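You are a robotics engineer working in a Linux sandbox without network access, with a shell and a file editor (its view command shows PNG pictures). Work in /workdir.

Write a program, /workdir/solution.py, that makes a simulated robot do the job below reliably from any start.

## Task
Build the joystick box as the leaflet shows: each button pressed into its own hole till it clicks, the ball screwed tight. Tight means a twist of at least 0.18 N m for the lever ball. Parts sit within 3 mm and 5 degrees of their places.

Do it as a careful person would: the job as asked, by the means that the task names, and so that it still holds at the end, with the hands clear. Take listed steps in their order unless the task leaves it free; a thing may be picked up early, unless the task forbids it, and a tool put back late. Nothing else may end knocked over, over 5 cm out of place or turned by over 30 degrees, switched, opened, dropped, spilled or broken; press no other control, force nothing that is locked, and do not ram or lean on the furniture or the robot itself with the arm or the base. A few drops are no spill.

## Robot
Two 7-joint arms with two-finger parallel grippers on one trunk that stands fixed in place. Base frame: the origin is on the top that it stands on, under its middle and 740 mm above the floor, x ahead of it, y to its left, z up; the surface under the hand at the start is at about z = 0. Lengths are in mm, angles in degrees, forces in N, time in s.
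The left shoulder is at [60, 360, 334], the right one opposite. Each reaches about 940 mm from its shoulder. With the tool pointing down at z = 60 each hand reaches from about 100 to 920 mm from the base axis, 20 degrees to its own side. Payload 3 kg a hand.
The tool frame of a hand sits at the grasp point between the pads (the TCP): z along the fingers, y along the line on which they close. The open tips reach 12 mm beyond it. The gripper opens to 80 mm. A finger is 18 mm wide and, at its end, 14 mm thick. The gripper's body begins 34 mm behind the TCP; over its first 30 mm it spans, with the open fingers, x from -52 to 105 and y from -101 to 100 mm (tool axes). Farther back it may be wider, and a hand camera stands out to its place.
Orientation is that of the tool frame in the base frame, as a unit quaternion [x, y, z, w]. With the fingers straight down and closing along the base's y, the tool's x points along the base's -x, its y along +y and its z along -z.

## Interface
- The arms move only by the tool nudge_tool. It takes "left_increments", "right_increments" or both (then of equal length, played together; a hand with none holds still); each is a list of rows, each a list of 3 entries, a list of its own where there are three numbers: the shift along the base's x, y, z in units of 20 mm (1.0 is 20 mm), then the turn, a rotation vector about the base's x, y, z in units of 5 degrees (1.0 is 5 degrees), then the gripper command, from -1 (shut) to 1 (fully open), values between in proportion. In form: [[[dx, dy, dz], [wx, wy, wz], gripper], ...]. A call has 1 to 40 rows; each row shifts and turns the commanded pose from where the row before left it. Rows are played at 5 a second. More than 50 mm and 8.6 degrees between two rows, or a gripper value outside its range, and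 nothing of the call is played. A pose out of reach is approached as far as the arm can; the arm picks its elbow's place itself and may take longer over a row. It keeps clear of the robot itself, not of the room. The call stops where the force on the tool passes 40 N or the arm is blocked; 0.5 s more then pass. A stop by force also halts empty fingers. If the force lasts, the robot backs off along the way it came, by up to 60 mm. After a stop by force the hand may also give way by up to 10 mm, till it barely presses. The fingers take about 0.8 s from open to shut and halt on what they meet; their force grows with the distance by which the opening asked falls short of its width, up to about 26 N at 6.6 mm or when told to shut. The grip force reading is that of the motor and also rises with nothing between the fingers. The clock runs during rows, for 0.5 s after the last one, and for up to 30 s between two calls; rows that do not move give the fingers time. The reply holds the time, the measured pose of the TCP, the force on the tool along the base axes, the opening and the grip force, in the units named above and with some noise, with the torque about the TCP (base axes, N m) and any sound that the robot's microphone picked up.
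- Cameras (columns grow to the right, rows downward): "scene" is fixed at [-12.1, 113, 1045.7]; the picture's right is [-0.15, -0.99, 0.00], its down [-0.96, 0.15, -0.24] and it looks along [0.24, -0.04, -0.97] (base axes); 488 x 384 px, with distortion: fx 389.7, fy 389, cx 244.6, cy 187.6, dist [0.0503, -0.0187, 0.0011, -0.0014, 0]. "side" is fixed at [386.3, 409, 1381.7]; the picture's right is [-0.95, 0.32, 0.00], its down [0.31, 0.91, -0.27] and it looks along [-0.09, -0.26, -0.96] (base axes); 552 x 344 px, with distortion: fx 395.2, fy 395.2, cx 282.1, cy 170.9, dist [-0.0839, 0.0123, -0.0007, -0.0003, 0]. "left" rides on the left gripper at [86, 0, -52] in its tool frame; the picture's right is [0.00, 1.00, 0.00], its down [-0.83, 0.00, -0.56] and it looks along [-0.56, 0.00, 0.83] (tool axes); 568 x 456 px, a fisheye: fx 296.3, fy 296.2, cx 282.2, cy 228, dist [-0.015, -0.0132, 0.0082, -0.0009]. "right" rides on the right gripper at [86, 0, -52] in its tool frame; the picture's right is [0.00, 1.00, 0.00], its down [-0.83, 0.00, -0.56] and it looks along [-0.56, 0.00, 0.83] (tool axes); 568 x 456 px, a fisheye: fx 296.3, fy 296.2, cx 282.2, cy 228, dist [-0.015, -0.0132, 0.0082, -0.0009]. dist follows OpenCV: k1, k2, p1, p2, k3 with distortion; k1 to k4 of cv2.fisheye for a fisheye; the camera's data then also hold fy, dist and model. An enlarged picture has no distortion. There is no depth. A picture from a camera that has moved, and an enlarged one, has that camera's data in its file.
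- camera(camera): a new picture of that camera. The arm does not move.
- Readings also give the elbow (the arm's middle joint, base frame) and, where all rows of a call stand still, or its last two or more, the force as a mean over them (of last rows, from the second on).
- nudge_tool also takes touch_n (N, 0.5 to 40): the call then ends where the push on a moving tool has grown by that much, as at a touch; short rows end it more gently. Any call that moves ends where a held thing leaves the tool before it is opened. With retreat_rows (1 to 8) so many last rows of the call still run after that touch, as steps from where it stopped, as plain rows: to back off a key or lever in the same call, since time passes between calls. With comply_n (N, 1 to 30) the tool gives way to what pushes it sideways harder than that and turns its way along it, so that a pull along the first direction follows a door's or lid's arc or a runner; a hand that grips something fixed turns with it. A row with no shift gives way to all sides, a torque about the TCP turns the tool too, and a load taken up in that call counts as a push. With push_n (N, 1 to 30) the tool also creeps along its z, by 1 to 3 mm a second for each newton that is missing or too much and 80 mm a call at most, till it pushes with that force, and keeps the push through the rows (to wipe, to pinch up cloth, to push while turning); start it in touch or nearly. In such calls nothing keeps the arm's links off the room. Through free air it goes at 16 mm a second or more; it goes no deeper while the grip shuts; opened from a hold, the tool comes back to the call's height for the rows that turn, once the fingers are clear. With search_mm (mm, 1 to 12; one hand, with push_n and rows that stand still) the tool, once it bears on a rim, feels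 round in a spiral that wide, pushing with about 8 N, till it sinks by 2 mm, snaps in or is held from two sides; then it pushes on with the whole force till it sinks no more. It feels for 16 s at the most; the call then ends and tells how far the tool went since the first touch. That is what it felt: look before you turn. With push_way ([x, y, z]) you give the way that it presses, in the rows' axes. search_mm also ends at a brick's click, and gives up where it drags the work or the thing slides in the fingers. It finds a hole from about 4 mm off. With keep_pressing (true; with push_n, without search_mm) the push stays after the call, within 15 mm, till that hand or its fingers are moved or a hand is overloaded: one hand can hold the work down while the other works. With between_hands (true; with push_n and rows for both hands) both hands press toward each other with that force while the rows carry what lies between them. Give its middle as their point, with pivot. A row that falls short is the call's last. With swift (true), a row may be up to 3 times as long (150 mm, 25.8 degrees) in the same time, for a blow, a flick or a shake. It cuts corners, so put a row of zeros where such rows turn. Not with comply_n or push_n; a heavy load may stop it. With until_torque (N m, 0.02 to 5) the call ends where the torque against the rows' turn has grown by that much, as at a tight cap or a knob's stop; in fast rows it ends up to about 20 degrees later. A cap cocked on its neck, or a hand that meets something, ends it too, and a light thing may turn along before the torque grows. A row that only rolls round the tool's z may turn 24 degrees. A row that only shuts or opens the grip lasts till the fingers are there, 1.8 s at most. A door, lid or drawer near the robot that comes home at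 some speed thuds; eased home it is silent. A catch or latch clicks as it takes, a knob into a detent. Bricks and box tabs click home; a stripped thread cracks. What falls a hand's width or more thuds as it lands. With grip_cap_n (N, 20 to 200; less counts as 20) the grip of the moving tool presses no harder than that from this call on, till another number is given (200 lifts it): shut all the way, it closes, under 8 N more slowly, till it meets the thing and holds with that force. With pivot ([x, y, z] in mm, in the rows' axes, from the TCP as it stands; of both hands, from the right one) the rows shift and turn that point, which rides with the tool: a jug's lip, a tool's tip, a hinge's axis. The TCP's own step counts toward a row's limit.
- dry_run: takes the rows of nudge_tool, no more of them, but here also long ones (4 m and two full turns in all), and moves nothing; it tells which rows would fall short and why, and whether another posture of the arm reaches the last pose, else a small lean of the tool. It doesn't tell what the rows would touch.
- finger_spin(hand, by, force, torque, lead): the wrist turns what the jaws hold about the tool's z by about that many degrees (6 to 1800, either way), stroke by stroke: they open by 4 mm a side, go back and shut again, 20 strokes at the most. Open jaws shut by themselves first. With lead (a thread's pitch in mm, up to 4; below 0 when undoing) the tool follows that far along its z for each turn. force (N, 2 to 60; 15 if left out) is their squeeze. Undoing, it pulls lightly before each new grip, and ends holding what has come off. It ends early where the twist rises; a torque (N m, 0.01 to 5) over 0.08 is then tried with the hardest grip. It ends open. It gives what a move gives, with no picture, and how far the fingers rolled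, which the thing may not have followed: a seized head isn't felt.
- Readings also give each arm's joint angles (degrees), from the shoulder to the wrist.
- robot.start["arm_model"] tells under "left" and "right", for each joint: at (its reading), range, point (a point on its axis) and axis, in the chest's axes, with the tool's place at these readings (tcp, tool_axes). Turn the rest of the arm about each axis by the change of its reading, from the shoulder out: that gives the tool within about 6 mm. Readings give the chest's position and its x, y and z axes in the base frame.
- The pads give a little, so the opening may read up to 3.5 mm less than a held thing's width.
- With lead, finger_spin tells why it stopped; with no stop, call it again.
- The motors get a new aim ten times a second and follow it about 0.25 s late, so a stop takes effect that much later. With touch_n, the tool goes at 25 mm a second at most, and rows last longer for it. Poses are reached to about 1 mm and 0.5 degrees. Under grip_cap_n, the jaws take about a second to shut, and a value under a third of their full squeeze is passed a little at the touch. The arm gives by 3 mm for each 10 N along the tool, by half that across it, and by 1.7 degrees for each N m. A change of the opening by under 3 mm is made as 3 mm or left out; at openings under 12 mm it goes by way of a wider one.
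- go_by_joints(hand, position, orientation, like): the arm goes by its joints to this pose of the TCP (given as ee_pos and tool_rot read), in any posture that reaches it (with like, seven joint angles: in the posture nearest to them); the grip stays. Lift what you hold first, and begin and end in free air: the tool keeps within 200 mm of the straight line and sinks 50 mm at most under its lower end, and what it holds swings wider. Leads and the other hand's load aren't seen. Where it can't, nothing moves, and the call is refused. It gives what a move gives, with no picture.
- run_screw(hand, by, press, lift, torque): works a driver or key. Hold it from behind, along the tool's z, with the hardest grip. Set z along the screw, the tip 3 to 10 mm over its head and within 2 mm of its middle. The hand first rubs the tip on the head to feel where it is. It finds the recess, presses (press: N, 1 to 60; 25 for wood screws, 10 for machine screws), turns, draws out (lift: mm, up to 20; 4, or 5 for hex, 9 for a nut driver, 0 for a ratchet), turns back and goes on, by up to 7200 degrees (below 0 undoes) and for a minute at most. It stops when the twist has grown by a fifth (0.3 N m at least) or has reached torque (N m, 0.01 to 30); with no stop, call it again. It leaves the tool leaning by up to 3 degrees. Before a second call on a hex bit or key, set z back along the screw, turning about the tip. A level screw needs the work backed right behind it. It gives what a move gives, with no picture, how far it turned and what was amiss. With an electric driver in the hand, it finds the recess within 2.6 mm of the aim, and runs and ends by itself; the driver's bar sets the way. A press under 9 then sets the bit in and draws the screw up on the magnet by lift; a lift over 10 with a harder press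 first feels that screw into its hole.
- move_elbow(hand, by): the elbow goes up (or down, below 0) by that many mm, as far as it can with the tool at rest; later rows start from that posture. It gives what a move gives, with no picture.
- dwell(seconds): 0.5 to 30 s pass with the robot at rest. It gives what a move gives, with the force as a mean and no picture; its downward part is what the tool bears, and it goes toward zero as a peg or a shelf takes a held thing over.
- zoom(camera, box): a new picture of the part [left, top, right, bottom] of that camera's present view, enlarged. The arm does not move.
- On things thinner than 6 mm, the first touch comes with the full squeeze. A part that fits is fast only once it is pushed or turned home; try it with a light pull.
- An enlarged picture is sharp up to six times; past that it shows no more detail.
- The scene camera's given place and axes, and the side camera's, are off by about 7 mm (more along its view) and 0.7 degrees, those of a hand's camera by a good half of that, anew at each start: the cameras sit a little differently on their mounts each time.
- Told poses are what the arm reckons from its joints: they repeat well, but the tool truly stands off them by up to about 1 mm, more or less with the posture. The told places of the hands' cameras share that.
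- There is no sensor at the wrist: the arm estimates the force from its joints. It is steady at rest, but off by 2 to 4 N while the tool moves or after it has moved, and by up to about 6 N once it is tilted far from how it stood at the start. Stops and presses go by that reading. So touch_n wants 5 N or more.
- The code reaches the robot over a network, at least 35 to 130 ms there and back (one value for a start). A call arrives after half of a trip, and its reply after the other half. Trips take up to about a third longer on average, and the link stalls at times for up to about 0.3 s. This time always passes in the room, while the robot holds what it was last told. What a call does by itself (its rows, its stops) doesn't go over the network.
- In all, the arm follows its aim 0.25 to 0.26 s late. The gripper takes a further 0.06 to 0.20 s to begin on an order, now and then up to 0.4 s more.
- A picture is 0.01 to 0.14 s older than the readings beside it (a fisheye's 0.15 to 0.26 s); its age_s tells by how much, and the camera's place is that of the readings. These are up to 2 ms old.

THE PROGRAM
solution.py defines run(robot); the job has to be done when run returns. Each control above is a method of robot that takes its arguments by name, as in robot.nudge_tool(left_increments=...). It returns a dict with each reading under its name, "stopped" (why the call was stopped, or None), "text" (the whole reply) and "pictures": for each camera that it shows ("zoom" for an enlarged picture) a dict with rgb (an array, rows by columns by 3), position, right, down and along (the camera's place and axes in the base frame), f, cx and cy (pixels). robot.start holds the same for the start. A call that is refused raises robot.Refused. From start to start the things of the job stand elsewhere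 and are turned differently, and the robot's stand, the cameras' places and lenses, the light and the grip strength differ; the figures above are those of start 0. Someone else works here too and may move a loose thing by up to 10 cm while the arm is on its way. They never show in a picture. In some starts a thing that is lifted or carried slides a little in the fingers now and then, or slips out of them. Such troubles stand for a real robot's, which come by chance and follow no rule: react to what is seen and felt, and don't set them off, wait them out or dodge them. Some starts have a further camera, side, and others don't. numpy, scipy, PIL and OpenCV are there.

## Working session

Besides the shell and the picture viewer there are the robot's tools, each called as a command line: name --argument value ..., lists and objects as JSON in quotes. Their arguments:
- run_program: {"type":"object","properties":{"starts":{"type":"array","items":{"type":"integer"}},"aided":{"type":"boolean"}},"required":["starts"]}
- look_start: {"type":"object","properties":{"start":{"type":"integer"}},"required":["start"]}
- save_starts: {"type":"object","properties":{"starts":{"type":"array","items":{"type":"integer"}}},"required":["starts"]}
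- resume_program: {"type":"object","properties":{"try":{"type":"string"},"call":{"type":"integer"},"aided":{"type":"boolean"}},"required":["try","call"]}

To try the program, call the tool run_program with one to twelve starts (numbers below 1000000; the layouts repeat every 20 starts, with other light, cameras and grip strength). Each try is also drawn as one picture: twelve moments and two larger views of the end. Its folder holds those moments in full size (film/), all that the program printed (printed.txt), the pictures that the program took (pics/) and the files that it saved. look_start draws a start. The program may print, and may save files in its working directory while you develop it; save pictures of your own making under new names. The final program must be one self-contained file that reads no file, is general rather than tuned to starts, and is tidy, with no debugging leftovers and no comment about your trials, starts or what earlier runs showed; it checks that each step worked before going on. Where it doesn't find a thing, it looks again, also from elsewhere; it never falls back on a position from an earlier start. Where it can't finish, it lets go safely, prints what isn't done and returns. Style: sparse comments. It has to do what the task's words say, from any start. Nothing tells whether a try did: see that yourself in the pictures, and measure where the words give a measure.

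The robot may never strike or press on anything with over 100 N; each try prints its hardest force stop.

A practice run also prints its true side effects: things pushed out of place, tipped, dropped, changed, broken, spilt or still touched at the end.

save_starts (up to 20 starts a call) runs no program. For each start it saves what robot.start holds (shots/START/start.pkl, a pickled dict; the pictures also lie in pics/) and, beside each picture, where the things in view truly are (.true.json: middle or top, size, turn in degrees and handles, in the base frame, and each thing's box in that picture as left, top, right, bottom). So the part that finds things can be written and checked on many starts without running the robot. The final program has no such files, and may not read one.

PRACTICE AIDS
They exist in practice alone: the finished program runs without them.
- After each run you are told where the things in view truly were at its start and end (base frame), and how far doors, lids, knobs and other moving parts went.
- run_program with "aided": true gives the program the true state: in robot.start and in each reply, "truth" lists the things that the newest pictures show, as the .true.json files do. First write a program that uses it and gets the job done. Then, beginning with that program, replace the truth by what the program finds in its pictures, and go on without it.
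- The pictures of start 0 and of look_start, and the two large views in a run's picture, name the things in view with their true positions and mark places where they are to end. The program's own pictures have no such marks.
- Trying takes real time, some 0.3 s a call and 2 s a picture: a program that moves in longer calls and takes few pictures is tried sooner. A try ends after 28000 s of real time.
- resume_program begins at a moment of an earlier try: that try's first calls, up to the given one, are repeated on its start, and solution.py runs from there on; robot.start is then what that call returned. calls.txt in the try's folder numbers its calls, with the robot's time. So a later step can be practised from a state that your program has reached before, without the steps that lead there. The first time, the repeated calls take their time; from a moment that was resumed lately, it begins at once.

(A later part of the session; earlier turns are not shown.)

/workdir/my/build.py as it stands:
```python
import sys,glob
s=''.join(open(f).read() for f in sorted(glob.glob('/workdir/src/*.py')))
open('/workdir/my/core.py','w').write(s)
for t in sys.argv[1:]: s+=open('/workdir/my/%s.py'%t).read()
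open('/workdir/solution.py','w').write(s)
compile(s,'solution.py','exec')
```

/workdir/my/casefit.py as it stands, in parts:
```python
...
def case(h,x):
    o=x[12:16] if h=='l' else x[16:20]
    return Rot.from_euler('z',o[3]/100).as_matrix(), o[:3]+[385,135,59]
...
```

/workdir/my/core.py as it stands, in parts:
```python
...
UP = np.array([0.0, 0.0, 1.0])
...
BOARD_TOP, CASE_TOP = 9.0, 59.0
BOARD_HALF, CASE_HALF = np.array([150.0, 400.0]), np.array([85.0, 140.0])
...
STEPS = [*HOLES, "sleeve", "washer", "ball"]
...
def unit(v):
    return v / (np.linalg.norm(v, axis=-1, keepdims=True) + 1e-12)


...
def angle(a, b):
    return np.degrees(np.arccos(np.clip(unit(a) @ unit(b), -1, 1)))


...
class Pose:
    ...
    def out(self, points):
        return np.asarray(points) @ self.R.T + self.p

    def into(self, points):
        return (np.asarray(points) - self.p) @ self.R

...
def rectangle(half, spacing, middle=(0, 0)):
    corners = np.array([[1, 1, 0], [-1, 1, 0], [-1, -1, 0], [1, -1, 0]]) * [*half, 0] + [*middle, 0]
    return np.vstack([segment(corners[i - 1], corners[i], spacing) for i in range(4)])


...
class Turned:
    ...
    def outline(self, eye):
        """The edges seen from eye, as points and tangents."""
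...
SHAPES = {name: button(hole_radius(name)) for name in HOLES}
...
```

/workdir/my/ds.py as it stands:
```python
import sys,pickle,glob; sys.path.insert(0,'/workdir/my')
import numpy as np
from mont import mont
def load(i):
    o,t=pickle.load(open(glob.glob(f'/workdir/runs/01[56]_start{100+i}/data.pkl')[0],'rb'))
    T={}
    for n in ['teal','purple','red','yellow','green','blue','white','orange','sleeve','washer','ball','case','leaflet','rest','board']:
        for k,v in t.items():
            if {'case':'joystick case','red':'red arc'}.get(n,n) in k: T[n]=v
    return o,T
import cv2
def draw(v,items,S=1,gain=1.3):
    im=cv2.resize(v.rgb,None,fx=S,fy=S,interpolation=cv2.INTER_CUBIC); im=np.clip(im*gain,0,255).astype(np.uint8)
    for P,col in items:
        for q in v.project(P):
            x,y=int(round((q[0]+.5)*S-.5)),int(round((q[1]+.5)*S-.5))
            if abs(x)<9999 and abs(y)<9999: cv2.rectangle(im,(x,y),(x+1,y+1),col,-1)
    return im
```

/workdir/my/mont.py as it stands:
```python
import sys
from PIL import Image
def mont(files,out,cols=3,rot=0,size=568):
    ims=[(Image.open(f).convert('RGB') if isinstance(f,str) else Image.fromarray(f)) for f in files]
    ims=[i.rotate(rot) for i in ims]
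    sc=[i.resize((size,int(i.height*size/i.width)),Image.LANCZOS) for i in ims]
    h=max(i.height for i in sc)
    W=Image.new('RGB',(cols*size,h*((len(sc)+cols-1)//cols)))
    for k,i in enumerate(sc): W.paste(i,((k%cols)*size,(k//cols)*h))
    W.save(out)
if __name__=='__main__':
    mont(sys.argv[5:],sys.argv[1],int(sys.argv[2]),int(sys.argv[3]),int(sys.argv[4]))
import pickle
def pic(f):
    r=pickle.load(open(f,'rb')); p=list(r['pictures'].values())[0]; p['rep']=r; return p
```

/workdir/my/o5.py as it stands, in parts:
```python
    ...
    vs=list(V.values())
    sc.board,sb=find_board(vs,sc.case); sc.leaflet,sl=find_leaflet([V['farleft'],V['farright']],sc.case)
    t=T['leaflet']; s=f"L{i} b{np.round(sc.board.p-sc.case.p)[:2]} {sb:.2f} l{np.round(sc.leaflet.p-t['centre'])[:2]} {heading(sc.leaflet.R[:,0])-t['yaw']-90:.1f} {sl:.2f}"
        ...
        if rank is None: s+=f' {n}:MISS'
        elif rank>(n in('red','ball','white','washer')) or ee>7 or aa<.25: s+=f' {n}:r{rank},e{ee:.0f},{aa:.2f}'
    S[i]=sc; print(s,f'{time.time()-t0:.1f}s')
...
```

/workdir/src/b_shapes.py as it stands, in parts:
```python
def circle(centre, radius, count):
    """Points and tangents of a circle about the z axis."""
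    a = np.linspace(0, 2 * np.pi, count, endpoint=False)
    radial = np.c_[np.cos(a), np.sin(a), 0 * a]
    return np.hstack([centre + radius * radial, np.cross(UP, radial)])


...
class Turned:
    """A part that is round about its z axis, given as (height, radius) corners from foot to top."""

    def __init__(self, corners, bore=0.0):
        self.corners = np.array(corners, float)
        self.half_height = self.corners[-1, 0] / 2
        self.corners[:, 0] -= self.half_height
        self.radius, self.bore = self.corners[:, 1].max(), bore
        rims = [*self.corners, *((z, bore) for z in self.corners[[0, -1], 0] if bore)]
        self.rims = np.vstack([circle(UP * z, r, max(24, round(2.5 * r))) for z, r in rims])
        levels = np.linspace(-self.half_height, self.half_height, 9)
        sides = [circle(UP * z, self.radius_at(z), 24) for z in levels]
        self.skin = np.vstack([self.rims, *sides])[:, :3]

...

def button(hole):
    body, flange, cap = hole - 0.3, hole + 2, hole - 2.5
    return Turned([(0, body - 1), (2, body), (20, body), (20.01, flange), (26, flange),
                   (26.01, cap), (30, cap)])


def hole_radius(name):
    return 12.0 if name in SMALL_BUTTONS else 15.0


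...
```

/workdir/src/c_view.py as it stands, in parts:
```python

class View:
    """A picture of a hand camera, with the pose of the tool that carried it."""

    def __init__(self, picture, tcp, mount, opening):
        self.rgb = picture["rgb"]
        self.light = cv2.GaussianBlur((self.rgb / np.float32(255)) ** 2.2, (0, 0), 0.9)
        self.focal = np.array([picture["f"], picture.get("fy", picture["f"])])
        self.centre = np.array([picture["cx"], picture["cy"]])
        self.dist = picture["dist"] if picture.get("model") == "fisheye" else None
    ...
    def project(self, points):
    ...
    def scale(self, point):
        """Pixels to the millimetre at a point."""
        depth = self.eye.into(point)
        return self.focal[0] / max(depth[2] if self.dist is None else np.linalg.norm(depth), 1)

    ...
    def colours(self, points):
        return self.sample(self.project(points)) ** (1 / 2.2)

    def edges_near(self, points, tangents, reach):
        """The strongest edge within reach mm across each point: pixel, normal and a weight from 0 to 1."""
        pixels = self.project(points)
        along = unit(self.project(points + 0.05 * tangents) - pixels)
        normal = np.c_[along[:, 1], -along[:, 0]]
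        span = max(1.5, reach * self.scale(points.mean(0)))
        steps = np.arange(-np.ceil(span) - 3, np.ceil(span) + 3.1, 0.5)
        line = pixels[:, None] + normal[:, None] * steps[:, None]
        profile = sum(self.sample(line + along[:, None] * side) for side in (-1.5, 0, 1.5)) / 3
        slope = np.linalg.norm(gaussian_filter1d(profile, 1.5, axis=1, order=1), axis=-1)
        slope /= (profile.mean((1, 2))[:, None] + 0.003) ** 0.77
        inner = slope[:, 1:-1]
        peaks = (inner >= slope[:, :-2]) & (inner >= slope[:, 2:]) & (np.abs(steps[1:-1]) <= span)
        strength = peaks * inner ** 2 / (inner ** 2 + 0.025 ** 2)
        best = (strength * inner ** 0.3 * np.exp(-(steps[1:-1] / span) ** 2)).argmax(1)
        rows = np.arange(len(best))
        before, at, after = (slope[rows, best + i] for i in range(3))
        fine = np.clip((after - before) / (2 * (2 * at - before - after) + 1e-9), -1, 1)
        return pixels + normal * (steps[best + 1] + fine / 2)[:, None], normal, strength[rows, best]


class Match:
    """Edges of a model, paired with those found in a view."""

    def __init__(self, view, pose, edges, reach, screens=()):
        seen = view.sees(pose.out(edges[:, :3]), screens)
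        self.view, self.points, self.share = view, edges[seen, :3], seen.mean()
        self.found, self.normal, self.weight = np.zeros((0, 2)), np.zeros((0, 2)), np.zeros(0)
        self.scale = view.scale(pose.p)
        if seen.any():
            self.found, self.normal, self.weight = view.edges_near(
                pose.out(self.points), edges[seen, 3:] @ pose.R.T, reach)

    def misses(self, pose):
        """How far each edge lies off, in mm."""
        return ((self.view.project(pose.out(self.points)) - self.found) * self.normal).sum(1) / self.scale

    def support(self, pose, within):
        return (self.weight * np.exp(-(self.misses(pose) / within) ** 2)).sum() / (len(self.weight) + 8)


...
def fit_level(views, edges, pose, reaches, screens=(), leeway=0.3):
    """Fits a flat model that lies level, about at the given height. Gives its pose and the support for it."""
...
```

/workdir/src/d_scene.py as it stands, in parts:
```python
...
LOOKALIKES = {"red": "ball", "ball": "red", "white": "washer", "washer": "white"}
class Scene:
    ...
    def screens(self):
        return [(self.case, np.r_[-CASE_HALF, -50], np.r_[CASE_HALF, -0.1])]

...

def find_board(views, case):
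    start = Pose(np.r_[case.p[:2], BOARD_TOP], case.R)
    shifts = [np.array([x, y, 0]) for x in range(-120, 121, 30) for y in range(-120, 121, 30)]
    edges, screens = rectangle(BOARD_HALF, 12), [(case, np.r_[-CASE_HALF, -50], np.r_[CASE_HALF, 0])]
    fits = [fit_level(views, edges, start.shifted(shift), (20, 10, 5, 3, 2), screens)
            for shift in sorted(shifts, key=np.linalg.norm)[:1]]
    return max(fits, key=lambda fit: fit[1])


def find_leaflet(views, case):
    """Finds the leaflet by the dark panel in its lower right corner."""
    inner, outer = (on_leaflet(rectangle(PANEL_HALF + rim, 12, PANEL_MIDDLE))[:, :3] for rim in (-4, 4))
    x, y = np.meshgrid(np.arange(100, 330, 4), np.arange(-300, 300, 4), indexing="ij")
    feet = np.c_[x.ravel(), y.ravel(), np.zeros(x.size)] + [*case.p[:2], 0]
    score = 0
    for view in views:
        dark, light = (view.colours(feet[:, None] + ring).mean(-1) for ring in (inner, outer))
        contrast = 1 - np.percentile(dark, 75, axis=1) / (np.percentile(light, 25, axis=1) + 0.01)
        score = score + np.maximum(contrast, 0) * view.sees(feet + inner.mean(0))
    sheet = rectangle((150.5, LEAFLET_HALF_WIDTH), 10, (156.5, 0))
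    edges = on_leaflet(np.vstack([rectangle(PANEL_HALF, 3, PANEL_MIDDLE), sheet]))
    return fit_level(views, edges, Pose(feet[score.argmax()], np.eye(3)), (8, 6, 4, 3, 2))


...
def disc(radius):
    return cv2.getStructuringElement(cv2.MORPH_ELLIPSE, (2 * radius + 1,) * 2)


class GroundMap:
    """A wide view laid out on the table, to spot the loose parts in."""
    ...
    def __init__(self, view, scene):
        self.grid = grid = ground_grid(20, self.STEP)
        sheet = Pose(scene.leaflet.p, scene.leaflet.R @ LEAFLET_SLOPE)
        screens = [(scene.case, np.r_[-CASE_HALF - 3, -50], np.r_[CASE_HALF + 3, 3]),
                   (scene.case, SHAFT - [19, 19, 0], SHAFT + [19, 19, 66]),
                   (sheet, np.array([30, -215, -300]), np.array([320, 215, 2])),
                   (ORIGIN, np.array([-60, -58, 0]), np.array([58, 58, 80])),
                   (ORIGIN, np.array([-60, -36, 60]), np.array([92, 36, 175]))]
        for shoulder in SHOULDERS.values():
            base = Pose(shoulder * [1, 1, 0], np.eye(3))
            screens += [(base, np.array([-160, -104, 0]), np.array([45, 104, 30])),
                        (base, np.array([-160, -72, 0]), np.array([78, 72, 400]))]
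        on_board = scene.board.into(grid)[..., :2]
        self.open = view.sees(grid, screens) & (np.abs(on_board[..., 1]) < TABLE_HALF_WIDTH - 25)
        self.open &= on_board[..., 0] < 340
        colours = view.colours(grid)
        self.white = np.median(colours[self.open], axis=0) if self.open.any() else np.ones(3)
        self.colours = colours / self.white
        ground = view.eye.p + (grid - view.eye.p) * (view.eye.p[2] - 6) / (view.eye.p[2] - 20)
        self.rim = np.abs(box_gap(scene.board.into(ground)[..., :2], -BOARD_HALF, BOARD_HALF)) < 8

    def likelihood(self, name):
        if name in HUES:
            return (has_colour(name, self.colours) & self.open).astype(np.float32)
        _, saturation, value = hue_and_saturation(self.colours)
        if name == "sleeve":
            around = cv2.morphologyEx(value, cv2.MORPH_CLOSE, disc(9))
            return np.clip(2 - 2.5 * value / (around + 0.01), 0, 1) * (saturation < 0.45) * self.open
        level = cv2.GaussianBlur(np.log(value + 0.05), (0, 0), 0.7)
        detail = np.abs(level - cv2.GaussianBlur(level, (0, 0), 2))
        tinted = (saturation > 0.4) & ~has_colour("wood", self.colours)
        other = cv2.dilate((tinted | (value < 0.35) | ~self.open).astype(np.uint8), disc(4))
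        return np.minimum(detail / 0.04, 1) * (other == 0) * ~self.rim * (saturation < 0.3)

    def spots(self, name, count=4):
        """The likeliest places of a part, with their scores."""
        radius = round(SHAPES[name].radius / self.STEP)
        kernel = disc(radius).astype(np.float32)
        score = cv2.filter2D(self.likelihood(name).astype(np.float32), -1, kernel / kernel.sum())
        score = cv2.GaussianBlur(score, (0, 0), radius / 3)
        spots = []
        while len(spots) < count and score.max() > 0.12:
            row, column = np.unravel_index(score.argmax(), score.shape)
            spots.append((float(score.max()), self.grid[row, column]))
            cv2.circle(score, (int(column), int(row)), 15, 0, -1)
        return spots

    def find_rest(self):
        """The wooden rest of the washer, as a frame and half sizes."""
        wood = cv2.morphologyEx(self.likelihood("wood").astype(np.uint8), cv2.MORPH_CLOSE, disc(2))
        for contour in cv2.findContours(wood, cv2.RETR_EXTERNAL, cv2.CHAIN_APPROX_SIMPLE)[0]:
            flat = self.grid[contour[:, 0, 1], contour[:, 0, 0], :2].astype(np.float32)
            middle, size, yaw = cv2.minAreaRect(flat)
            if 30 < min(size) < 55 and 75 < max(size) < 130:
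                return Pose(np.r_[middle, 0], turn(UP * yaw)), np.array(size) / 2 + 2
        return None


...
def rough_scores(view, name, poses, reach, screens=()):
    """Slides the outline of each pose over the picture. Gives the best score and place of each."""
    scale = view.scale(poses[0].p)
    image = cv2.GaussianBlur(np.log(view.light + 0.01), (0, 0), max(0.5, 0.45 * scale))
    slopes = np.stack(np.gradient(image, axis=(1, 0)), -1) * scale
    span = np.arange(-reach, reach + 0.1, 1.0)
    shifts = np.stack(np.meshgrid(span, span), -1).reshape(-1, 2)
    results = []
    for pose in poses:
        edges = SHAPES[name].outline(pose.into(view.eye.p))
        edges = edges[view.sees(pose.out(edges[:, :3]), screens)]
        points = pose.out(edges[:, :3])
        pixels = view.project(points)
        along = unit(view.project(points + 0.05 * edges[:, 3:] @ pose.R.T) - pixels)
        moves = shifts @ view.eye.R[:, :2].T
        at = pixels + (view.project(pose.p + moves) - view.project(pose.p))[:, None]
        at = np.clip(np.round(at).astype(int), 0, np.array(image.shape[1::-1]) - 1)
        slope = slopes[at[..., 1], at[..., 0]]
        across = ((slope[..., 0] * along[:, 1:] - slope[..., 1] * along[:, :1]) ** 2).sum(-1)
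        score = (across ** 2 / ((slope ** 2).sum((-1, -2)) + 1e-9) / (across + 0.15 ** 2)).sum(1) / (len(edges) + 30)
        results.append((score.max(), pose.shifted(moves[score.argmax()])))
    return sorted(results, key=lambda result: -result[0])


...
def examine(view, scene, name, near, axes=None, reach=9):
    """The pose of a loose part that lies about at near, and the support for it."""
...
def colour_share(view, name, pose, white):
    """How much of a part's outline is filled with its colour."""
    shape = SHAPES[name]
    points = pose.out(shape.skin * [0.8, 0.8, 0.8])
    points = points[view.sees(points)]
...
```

View /workdir/my/m1.png

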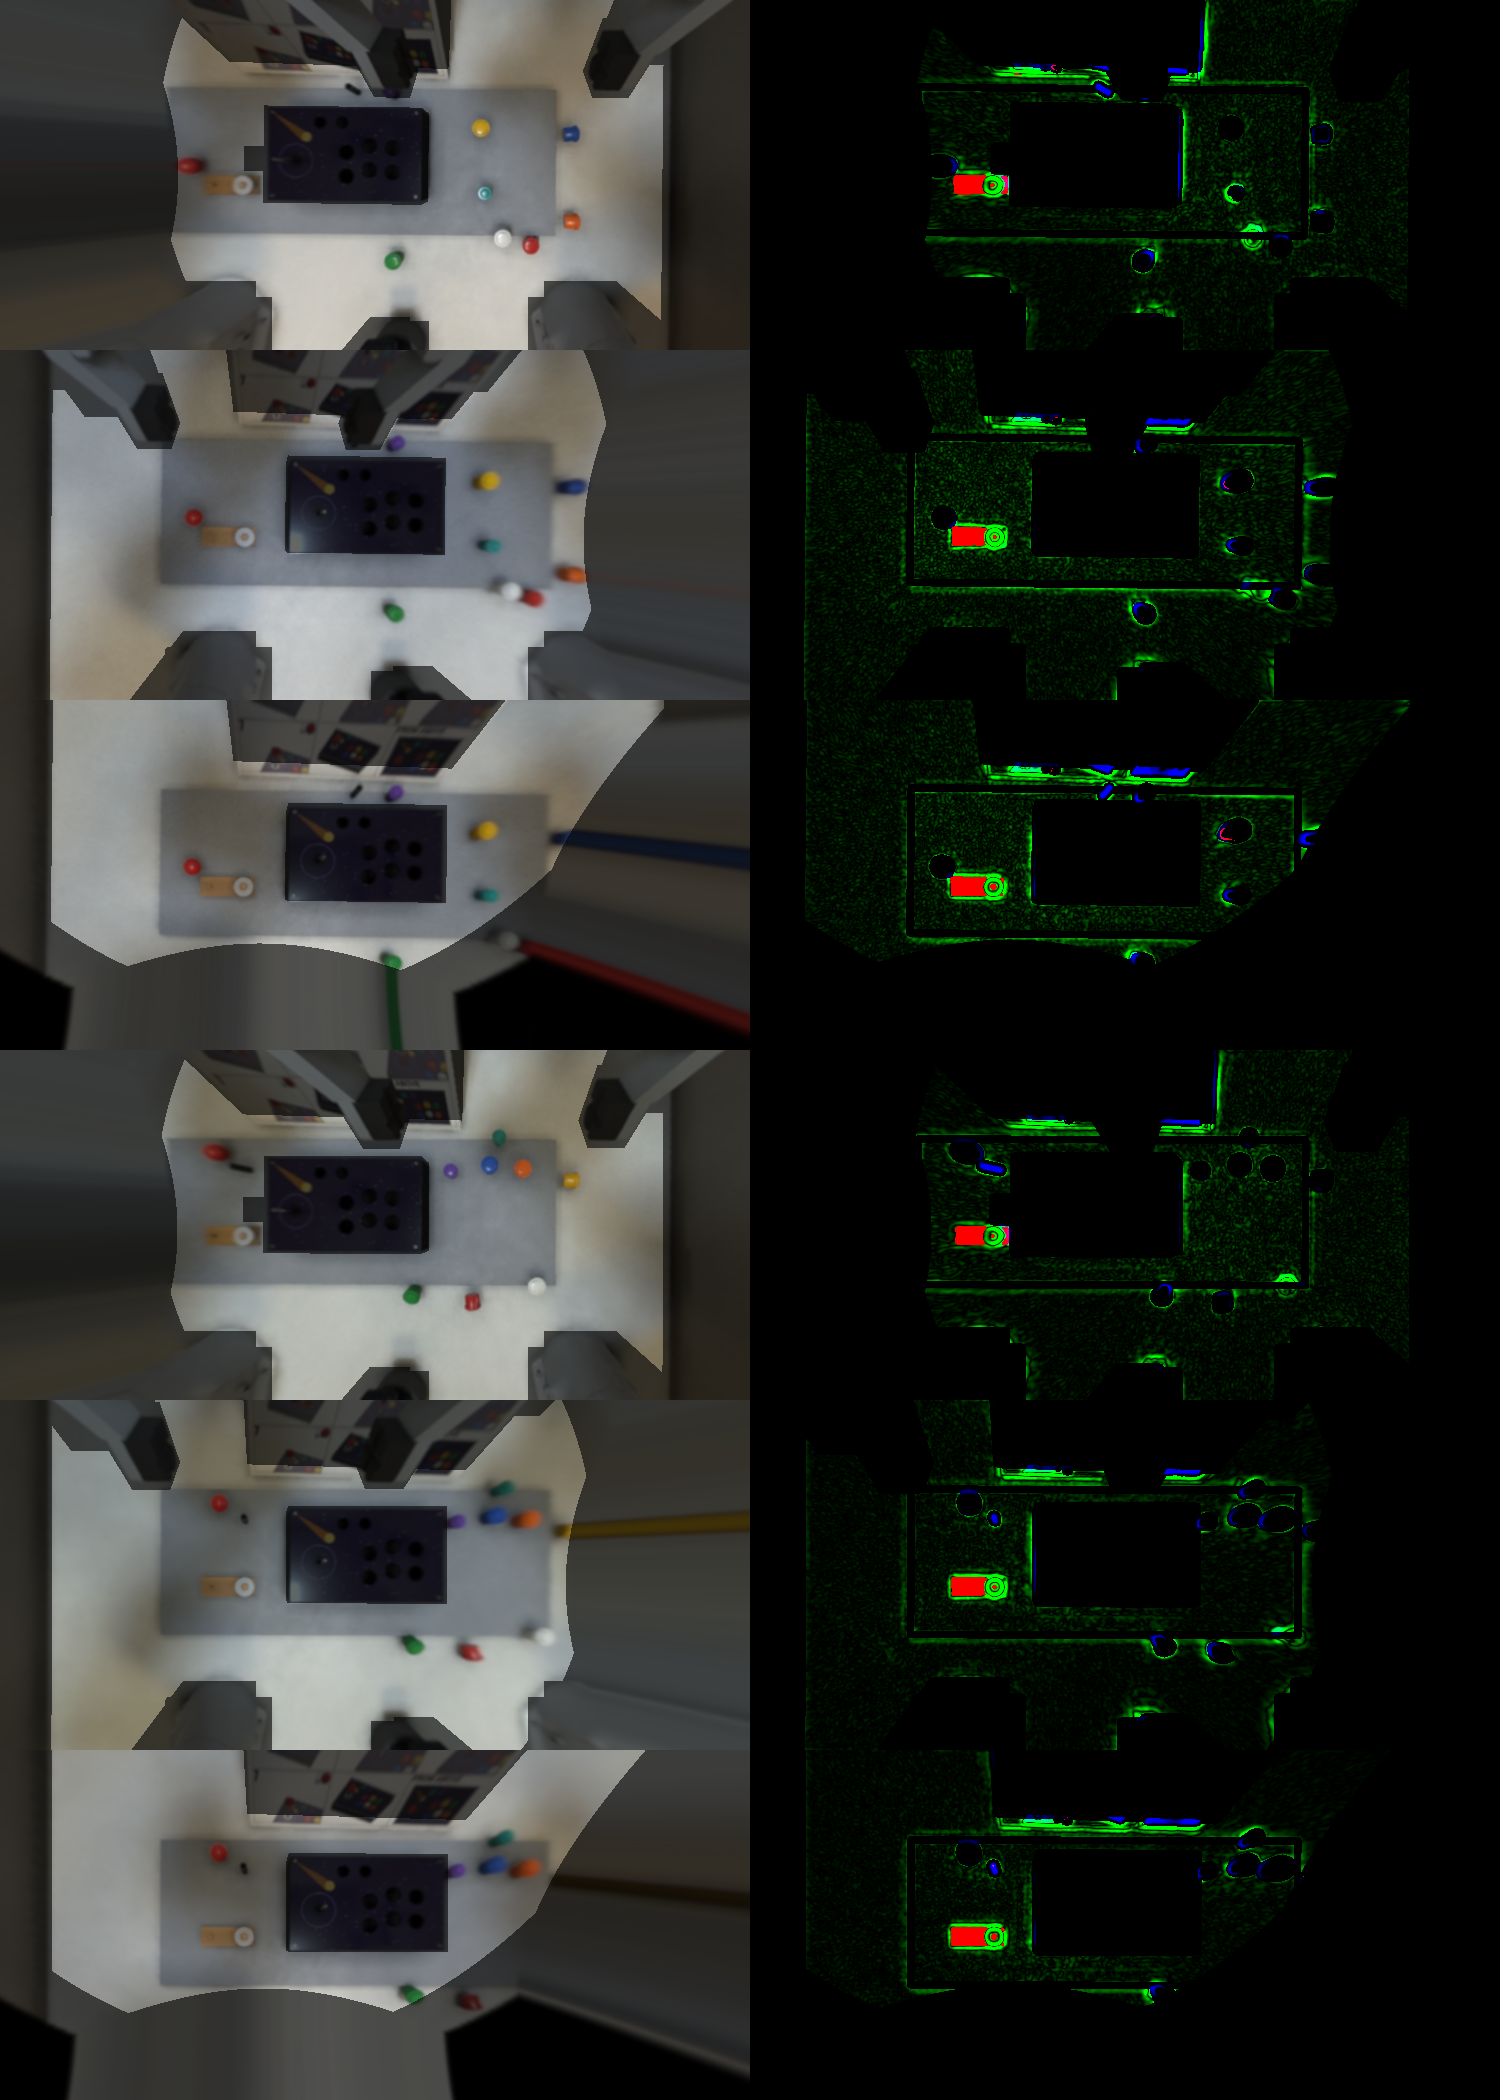

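```bash
cd /workdir; python3 - <<'E'
s=open('src/d_scene.py').read()
s=s.replace("np.r_[-CASE_HALF - 3, -50], np.r_[CASE_HALF + 3, 3]","np.r_[-CASE_HALF - 5, -52], np.r_[CASE_HALF + 5, 3]")
s=s.replace("np.array([30, -215, -300]), np.array([320, 215, 2])","np.array([8, -216, -300]), np.array([320, 216, 2])")
a=s.index("        ground = view.eye.p + (grid"); b=s.index("    def likelihood")
s=s[:a]+"        self.steepness = unit(view.eye.p - grid)[..., 2]\n\n"+s[b:]
a=s.index("        level = cv2.GaussianBlur(np.log(value"); b=s.index("    def spots")
s=s[:a]+'''        other = cv2.dilate(((saturation > 0.55) | (value < 0.3) | ~self.open).astype(np.uint8), disc(3))
        slope = np.dstack(np.gradient(cv2.GaussianBlur(np.log(value + 0.05), (0, 0), 0.8)))
        slope *= ((other == 0) & (saturation < 0.3))[..., None] / np.hypot(0.03, np.linalg.norm(slope, axis=-1))[..., None]
        xx, xy, yy = (cv2.GaussianBlur(slope[..., i] * slope[..., j], (0, 0), 5) for i, j in ((0, 0), (0, 1), (1, 1)))
        return 2.5 * (xx + yy - np.hypot(xx - yy, 2 * xy))

'''+s[b:]
s=s.replace("score = cv2.GaussianBlur(score, (0, 0), radius / 3)","score = cv2.GaussianBlur(score, (0, 0), radius / 3) * self.steepness ** 2")
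s=s.replace("75 < max(size) < 130","55 < max(size) < 130")
a=s.index("def find_board"); b=s.index("def find_leaflet")
s=s[:a]+'''def find_board(views, scene):
    start = Pose(np.r_[scene.case.p[:2], BOARD_TOP], scene.case.R)
    return fit_level(views, rectangle(BOARD_HALF, 12), start, (40, 20, 10, 5, 3, 2), scene.screens())


'''+s[b:]
open('src/d_scene.py','w').write(s)
E
python3 my/build.py; cd my; sed -i 's/find_board(vs,sc.case)/find_board(vs,sc)/; s/ or ee>7 or aa<.25/ or ee>10 or aa<.25/; s/s=f"L{i} b{np.round(sc.board.p-sc.case.p)\[:2\]} {sb:.2f} l.*/s=f"L{i} b{np.round(sc.board.p-sc.case.p)[:2]} {sb:.2f}"/' o5.py; python3 o5.py
cat > o7.py <<'E'
from ds import *; from core import *; import time
from multiprocessing import Pool
cal=pickle.load(open('cal.pkl','rb')); S=pickle.load(open('scenes.pkl','rb'))
def one(i):
    o,T=load(i); rng=np.random.default_rng(i); out=[]
    for n in STEPS:
        h=o['h'+n]; v=View(*o['z'+n],cal[i,h][0],80); c=np.array(T[n]['centre']); t0=time.time()
        g=GroundMap(View(*o['near'+h],cal[i,h][0],80),S[i]) if n in('teal','sleeve') or h!=h0 else g; h0=h
        near=v.eye.p+(c-v.eye.p)*(v.eye.p[2]-20)/(v.eye.p[2]-c[2])+np.r_[rng.uniform(-6,6,2),0]
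        p,s=examine(v,S[i],n,near); dt=time.time()-t0
        s2=examine(v,S[i],LOOKALIKES[n],near)[1] if n in LOOKALIKES else 0
        out.append((i,n,p,s,s2,p.p-c,angle(p.axis,UP),T[n]['tilt'],colour_share(v,n,p,g.white),dt))
    return out
if __name__=='__main__':
    R=sum(Pool(2).map(one,range(20)),[]); pickle.dump(R,open('fits.pkl','wb'))
    for i,n,p,s,s2,e,t,tt,cs,dt in R:
        if np.abs(e).max()>2.2 or abs(t-tt)>4 or s2>s-.1 or cs<.6: print(i,n,f'{s:.2f} {s2:.2f}',np.round(e,1),round(t),tt,f'{cs:.2f}')
    for n in STEPS:
        a=np.array([(r[3],r[4],r[8],r[9],*r[5]) for r in R if r[1]==n]); print(n,'sup',np.round(np.percentile(a[:,0],[0,50]),2),'rival',a[:,1].max().round(2),'col',a[:,2].min().round(2),'t',a[:,3].mean().round(1),'e',np.median(a[:,4:],0).round(1))
E
OMP_NUM_THREADS=1 python3 o7.py
```

```text
L0 b[-10.  -1.] 0.71 rest [-61. 276.  37.  20.] white:r2,e12,0.68 3.5s
L1 b[-9. -0.] 0.69 rest [-58. 275.  36.  21.] 3.6s
L2 b[-11.  -1.] 0.77 rest [-61. 276.  37.  21.] 3.6s
L3 b[-10.  -1.] 0.73 rest [-60. 276.  37.  21.] white:r1,e14,0.74 3.1s
L4 b[-10.  -0.] 0.70 rest [-58. 274.  39.  20.] white:r0,e15,0.96 3.0s
L5 b[-11.  -0.] 0.71 rest [-60. 277.  37.  20.] 3.2s
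L6 b[-11.  -1.] 0.50 rest [-61. 276.  37.  20.] white:r1,e10,0.63 3.1s
L7 b[-11.  -2.] 0.74 rest [-60. 276.  37.  21.] white:r0,e17,1.01 3.1s
L8 b[-10.  -1.] 0.79 rest [-61. 276.  37.  20.] white:r2,e14,0.74 3.1s
L9 b[-11.  -1.] 0.79 rest [-60. 279.  33.  19.] 3.1s
L10 b[-10.  -1.] 0.78 rest [-59. 275.  38.  20.] white:r0,e16,1.04 3.0s
L11 b[-10.  -1.] 0.65 rest [-62. 276.  37.  21.] 3.2s
L12 b[-11.  -0.] 0.77 rest [-62. 276.  38.  21.] white:r1,e11,0.77 3.0s
L13 b[-11.  -1.] 0.76 rest [-60. 278.  33.  19.] white:r2,e4,0.77 3.1s
L14 b[-11.  -1.] 0.71 rest [-59. 276.  37.  20.] white:r1,e17,0.70 2.7s
L15 b[-11.  -1.] 0.74 rest [-59. 275.  38.  20.] white:r2,e10,0.74 3.0s
L16 b[-9. -1.] 0.74 rest [-58. 274.  37.  20.] 3.3s
L17 b[-10.  -1.] 0.68 rest [-59. 277.  34.  19.] 3.4s
L18 b[-10.  -0.] 0.78 rest [-59. 275.  38.  20.] white:r1,e11,0.72 3.5s
L19 b[-10.  -1.] 0.73 rest [-60. 277.  37.  20.] 3.4s
0 teal 0.37 0.00 [ 3.4  0.4 -0.6] 85 83 0.91
0 red 0.61 0.64 [0.8 0.5 0. ] 0 0 0.86
0 blue 0.51 0.00 [ 1.7 -0.2  2.4] 11 0 1.00
1 red 0.51 0.56 [-0.3 -0.2  2.8] 14 0 0.95
1 yellow 0.59 0.00 [ 0.9 -1.7  1.9] 8 0 0.98
1 white 0.47 0.41 [0.1 1.5 1.9] 8 0 1.00
1 sleeve 0.76 0.00 [-2.5 -0.7  0.2] 0 0 1.00
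1 washer 0.89 0.28 [ 0.4 -0.3 -4.8] 0 0 0.87
2 red 0.50 0.51 [-0.7  0.  -0. ] 0 0 0.97
2 blue 0.55 0.00 [-0.  -0.6  2. ] 9 0 0.97
2 washer 0.88 0.32 [-1.   0.6 -4.5] 0 0 0.87
2 ball 0.80 0.47 [-2.3  1.2 -0.5] 0 0 1.00
3 red 0.47 0.58 [-0.8  1.5 -0. ] 0 0 0.95
3 yellow 0.52 0.00 [-0.8 -0.6  1.8] 8 0 1.00
3 washer 0.88 0.31 [-0.1  1.2 -4.7] 0 0 0.87
4 red 0.56 0.73 [-1.3  1.   2.8] 13 0 0.92
4 orange 0.58 0.00 [-0.5 -0.6  1.9] 9 0 0.96
4 sleeve 0.72 0.00 [4.4 2.1 1.4] 17 0 1.00
4 washer 0.81 0.30 [ 1.   0.9 -3.1] 0 0 0.87
4 ball 0.79 0.51 [ 2.3  0.3 -0.4] 0 0 1.00
5 red 0.47 0.38 [2.1 0.2 0.9] 89 83 0.89
5 washer 0.88 0.30 [ 0.7 -0.  -4.9] 0 0 0.87
6 red 0.55 0.46 [-1.6  0.4 -0. ] 0 0 1.00
6 blue 0.57 0.00 [-0.1 -1.1  2.4] 12 0 0.99
6 washer 0.78 0.29 [-3.5 -2.7 -6.7] 0 0 0.87
7 teal 0.59 0.00 [ 1.2 -2.4  2.5] 18 0 1.00
7 blue 0.51 0.00 [ 2.  -3.8  3.7] 18 0 0.98
7 washer 0.88 0.29 [ 0.1  0.6 -4. ] 0 0 0.87
8 red 0.53 0.68 [-1.  -0.3  2.6] 13 0 0.97
8 yellow 0.46 0.00 [ 0.3 -1.8  1.6] 7 0 0.96
8 white 0.40 0.25 [-0.2  2.5 -0. ] 0 0 1.00
8 washer 0.89 0.32 [-0.7  1.  -4.1] 0 0 0.87
9 red 0.57 0.53 [ 0.1  1.1 -0. ] 0 0 0.83
9 green 0.45 0.00 [2.1 1.3 0.9] 89 83 0.87
9 blue 0.55 0.00 [ 0.8 -1.6  1.9] 10 0 1.00
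9 white 0.53 0.43 [-0.1 -0.3  1.8] 9 0 1.00
9 orange 0.56 0.00 [-2.2 -0.1  0.2] 23 23 1.00
9 washer 0.80 0.29 [-0.5 -0.8 -8.2] 0 0 0.87
10 teal 0.55 0.00 [-0.1 -1.8  1.9] 12 0 1.00
10 red 0.52 0.57 [-0.1 -0.1  0.1] 0 0 0.98
10 yellow 0.63 0.00 [-0.2 -1.3  2. ] 9 0 0.97
10 washer 0.83 0.28 [-0.8  0.4 -5.5] 0 0 0.87
12 teal 0.59 0.00 [-0.4 -0.6  2.5] 17 0 1.00
12 green 0.42 0.00 [2.6 4.4 8.8] 0 0 0.89
12 washer 0.88 0.32 [-1.   1.9 -4.3] 0 0 0.87
13 teal 0.59 0.00 [ 1.1 -1.3  1.7] 11 0 0.99
13 green 0.70 0.00 [0.4 0.1 0. ] 0 0 0.59
13 washer 0.81 0.30 [-1.  -1.5 -7.6] 0 0 0.87
14 purple 0.56 0.00 [1.6 1.7 2.3] 14 0 1.00
14 blue 0.60 0.00 [-0.8 -0.1  2.8] 13 0 0.98
14 orange 0.58 0.00 [ 0.6 -0.6  2.3] 10 0 0.96
14 washer 0.83 0.25 [-1.   1.  -5.5] 0 0 0.87
15 teal 0.52 0.00 [1.2 0.8 2.9] 20 0 1.00
15 purple 0.58 0.00 [1.1 1.7 2.6] 17 0 1.00
15 red 0.53 0.67 [ 0.1 -1.3  2.7] 12 0 0.97
15 blue 0.54 0.00 [ 0.7 -1.   2.4] 11 0 0.98
15 white 0.43 0.35 [-0.9 -0.4 -0. ] 0 0 1.00
15 sleeve 0.72 0.00 [-6.6  0.3  9.4] 64 65 0.85
15 washer 0.87 0.31 [-0.   0.4 -4.4] 0 0 0.87
16 green 0.50 0.00 [ 2.2  0.5 -0.1] 0 0 0.96
16 washer 0.85 0.29 [ 2.5  0.1 -3.4] 0 0 0.87
16 ball 0.82 0.54 [ 3.2 -0.5 -0.5] 0 0 1.00
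17 red 0.54 0.46 [-0.3  1.5 -0. ] 0 0 0.99
17 yellow 0.63 0.00 [ 1.1 -0.4  1.6] 7 0 0.94
17 blue 0.57 0.00 [ 0.6 -0.9  2.8] 13 0 1.00
17 orange 0.68 0.00 [0.5 0.8 0.1] 0 0 0.57
17 washer 0.80 0.28 [-1.5 -0.6 -6.8] 0 0 0.87
18 red 0.70 0.75 [0.6 0.6 0.2] 0 0 0.75
18 washer 0.86 0.27 [ 1.4  1.2 -3. ] 0 0 0.87
18 ball 0.85 0.55 [ 2.2  1.  -0.3] 0 0 1.00
19 teal 0.59 0.00 [ 1.2 -1.6  1.5] 9 0 0.98
19 purple 0.53 0.00 [ 2.3 -1.   2.4] 16 0 1.00
19 red 0.47 0.42 [-0.2  0.7 -0. ] 0 0 0.92
19 white 0.53 0.43 [-0.  -1.2  1.7] 8 0 1.00
19 washer 0.87 0.29 [-0.9  1.7 -4. ] 0 0 0.87
teal sup [0.37 0.57] rival 0.0 col 0.71 t 1.0 e [0.4 0.1 0.1]
purple sup [0.51 0.55] rival 0.0 col 0.84 t 0.5 e [0.8 0.3 0.1]
red sup [0.45 0.53] rival 0.75 col 0.75 t 0.5 e [0.  0.4 0.2]
yellow sup [0.46 0.58] rival 0.0 col 0.67 t 0.5 e [ 0.3 -0.2  0.1]
green sup [0.42 0.53] rival 0.0 col 0.59 t 0.6 e [0.9 0.5 0. ]
blue sup [0.45 0.56] rival 0.0 col 0.91 t 0.6 e [ 0.3 -0.2  0.2]
white sup [0.4  0.49] rival 0.45 col 1.0 t 0.4 e [0.1 0.1 0. ]
orange sup [0.53 0.58] rival 0.0 col 0.57 t 0.5 e [-0.1 -0.   0.1]
sleeve sup [0.63 0.74] rival 0.0 col 0.85 t 1.0 e [-0.1  0.4  0.1]
washer sup [0.78 0.86] rival 0.32 col 0.87 t 0.2 e [-0.5  0.6 -4.4]
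ball sup [0.76 0.83] rival 0.55 col 1.0 t 0.0 e [ 0.   0.6 -0.4]
```

```bash
cd /workdir/my; cat > o8.py <<'E'
from ds import *; from core import *
cal=pickle.load(open('cal.pkl','rb')); R={(r[0],r[1]):r for r in pickle.load(open('fits.pkl','rb'))}; ims=[]
for i,n in eval(sys.argv[1]):
    o,T=load(i); h=o['h'+n]; v=View(*o['z'+n],cal[i,h][0],80); p=R[i,n][2]
    im=draw(v,[(p.out(SHAPES[n].outline(p.into(v.eye.p))[:,:3]),(0,255,255) if n not in('teal','green','white') else (255,0,0))],3,1.4)
    u=(v.project(p.p)*3).astype(int); r=int(v.scale(p.p)*3*27)
    ims.append(np.pad(im,((r,r),(r,r),(0,0)))[u[1]:u[1]+2*r,u[0]:u[0]+2*r])
mont(ims,'m1.png',4,0,450)
E
python3 o8.py "[(1,'orange'),(5,'yellow'),(0,'teal'),(7,'white'),(3,'yellow'),(8,'orange'),(3,'washer'),(1,'sleeve')]"
```

```text
(no output)
```

View /workdir/my/m1.png

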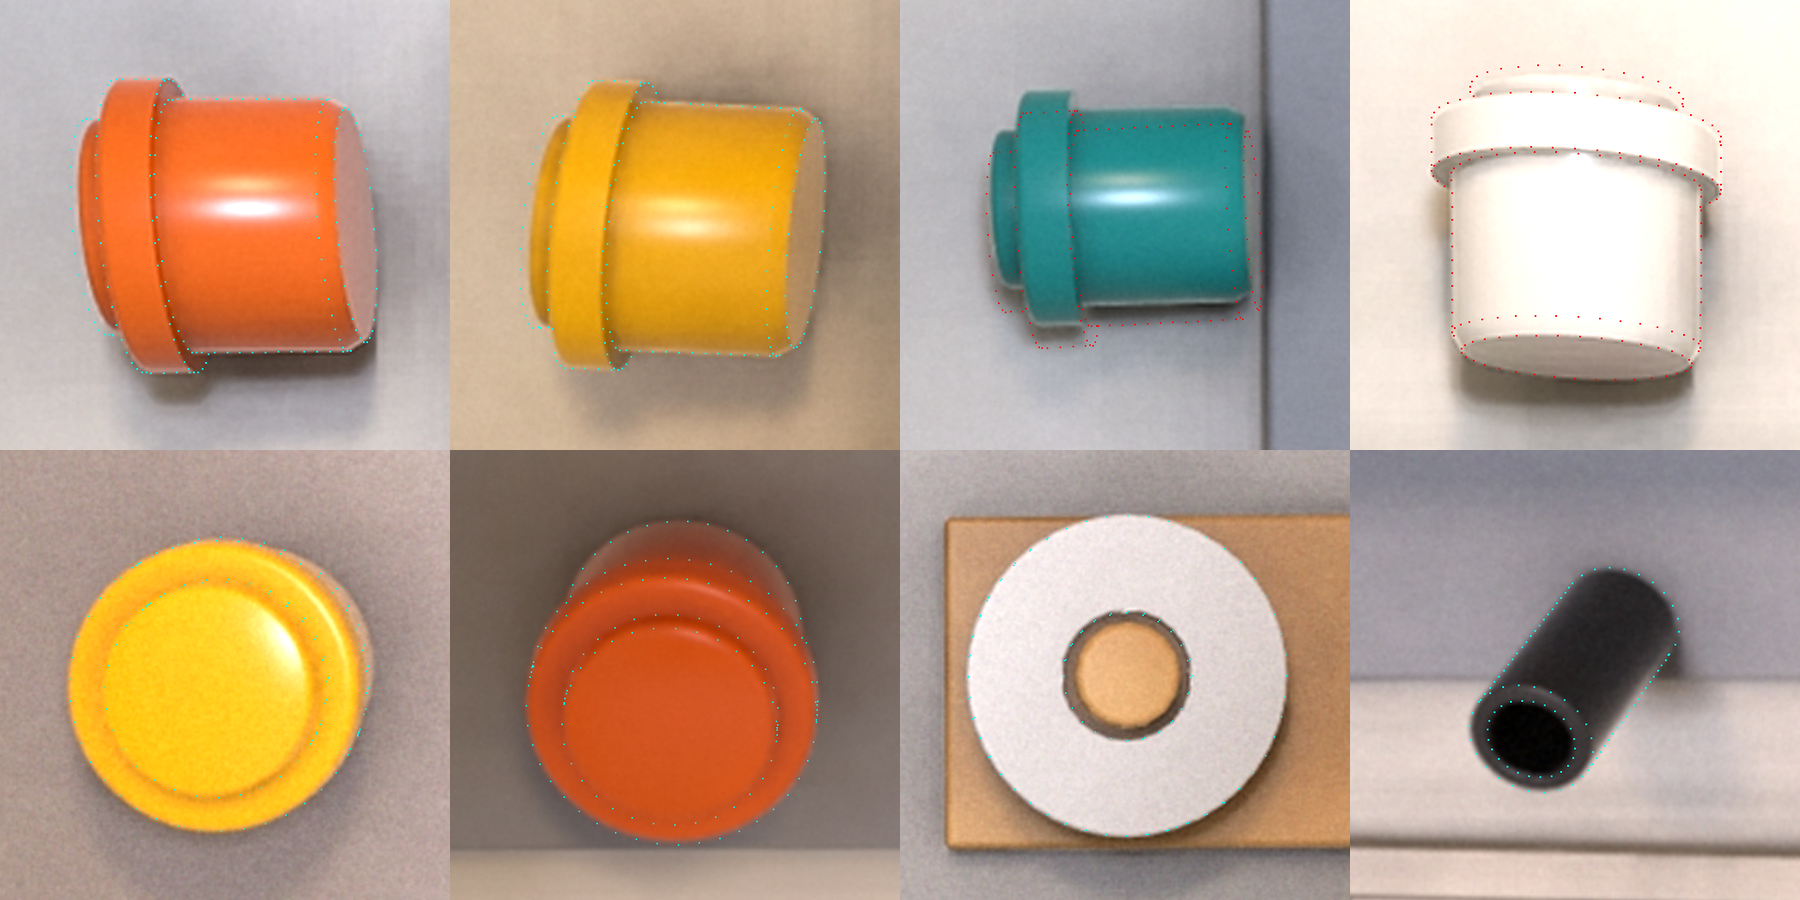

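```bash
cd /workdir; python3 - <<'E'
s=open('src/c_view.py').read()
a=s.index("        slope = np.linalg.norm(gaussian_filter1d(profile"); b=s.index("class Match")
s=s[:a]+'''        slope = np.linalg.norm(gaussian_filter1d(tones(profile), 1.5, axis=1, order=1), axis=-1)
        inner = slope[:, 1:-1]
        peaks = (inner >= slope[:, :-2]) & (inner >= slope[:, 2:]) & (np.abs(steps[1:-1]) <= span)
        strength = peaks * inner ** 2 / (inner ** 2 + 0.004 ** 2)
        best = (strength * inner ** 0.5 * np.exp(-(steps[1:-1] / span) ** 2)).argmax(1)
        # Blur mixes light, so an edge is placed in linear light.
        rise = (gaussian_filter1d(profile, 1.0, axis=1, order=1) ** 2).sum(-1) ** 2 + 1e-30
        offset = steps[best + 1]
        for _ in range(2):
            pull = rise * np.exp(-((steps - offset[:, None]) / 1.5) ** 2)
            offset = np.clip(pull @ steps / pull.sum(1), steps[best + 1] - 1.5, steps[best + 1] + 1.5)
        return pixels + normal * offset[:, None], normal, strength[np.arange(len(best)), best]


'''+s[b:]
s=s.replace('''class View:''','''def tones(light):
    """Brightness and two colour differences, with colour counting for more than shade."""
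    mix = np.float32([[0.33, 0.33, 0.33], [1.2, -1.2, 0], [0, -1.2, 1.2]])
    return (light + 0.001) ** 0.35 @ mix.T


class View:''')
open('src/c_view.py','w').write(s)
s=open('src/d_scene.py').read()
s=s.replace("cv2.GaussianBlur(np.log(view.light + 0.01), (0, 0), max(0.5, 0.45 * scale))","cv2.GaussianBlur(tones(view.light), (0, 0), max(0.5, 0.35 * scale))")
s=s.replace("(across + 0.15 ** 2)).sum(1)","(across + 0.05 ** 2)).sum(1)")
open('src/d_scene.py','w').write(s)
s=open('src/b_shapes.py').read()
a=s.index("def button"); b=s.index("def hole_radius")
s=s[:a]+'''def button(hole):
    body, flange, cap = hole - 0.3, hole + 2, hole - 2.5
    return Turned([(0, body - 1.2), (2, body), (20, body), (20.01, flange), (25, flange), (26, cap),
                   (28.6, cap), (30, 0.5)], creases=(0, 2, 3, 4, 5, 6))


'''+s[b:]
s=s.replace("def __init__(self, corners, bore=0.0):","def __init__(self, corners, bore=0.0, creases=(0, 1)):")
s=s.replace("rims = [*self.corners, *(","rims = [*self.corners[list(creases)], *(")
open('src/b_shapes.py','w').write(s)
E
python3 my/build.py; cd my; cat > o9.py <<'E'
from ds import *; from core import *
cal=pickle.load(open('cal.pkl','rb')); S=pickle.load(open('scenes.pkl','rb')); F={(r[0],r[1]):r for r in pickle.load(open('fits.pkl','rb'))}
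# lying buttons: silhouettes unwrapped into (z,r) plane
ims=[]
for i,n in [(1,'orange'),(5,'yellow'),(13,'yellow'),(11,'blue'),(0,'teal'),(14,'teal')]:
    o,T=load(i); h=o['h'+n]; v=View(*o['z'+n],cal[i,h][0],80); c=np.array(T[n]['centre'])
    p,s=examine(v,S[i],n,c); e=p.into(v.eye.p); side=unit(np.cross(UP,e))
    z,r=np.meshgrid(np.arange(-18,18,.07),np.arange(-20,20,.07))
    im=(np.clip(v.colours(p.out(z[...,None]*UP+r[...,None]*side))*1.3,0,1)*255).astype(np.uint8)
    for q in SHAPES[n].corners:
        for sg in(1,-1): cv2.circle(im,(int((q[0]+18)/.07),int((sg*q[1]+20)/.07)),2,(0,0,0),-1)
    ims.append(im); print(i,n,round(s,2),np.round(p.p-c,1),round(angle(p.axis,UP)),round(angle(e,UP)))
mont(ims,'m1.png',3,0,514)
E
python3 o9.py
```

```text
1 orange 0.69 [-1.1 -0.1  0.1] 82 101
5 yellow 0.63 [-0.2 -1.2  0.3] 83 102
13 yellow 0.77 [-0.4 -0.3  0.2] 83 112
11 blue 0.56 [ 1.2 -0.6  0.3] 81 92
0 teal 0.64 [ 1.3 -0.3  0.3] 81 92
14 teal 0.69 [1.5 0.1 0.3] 83 103
```

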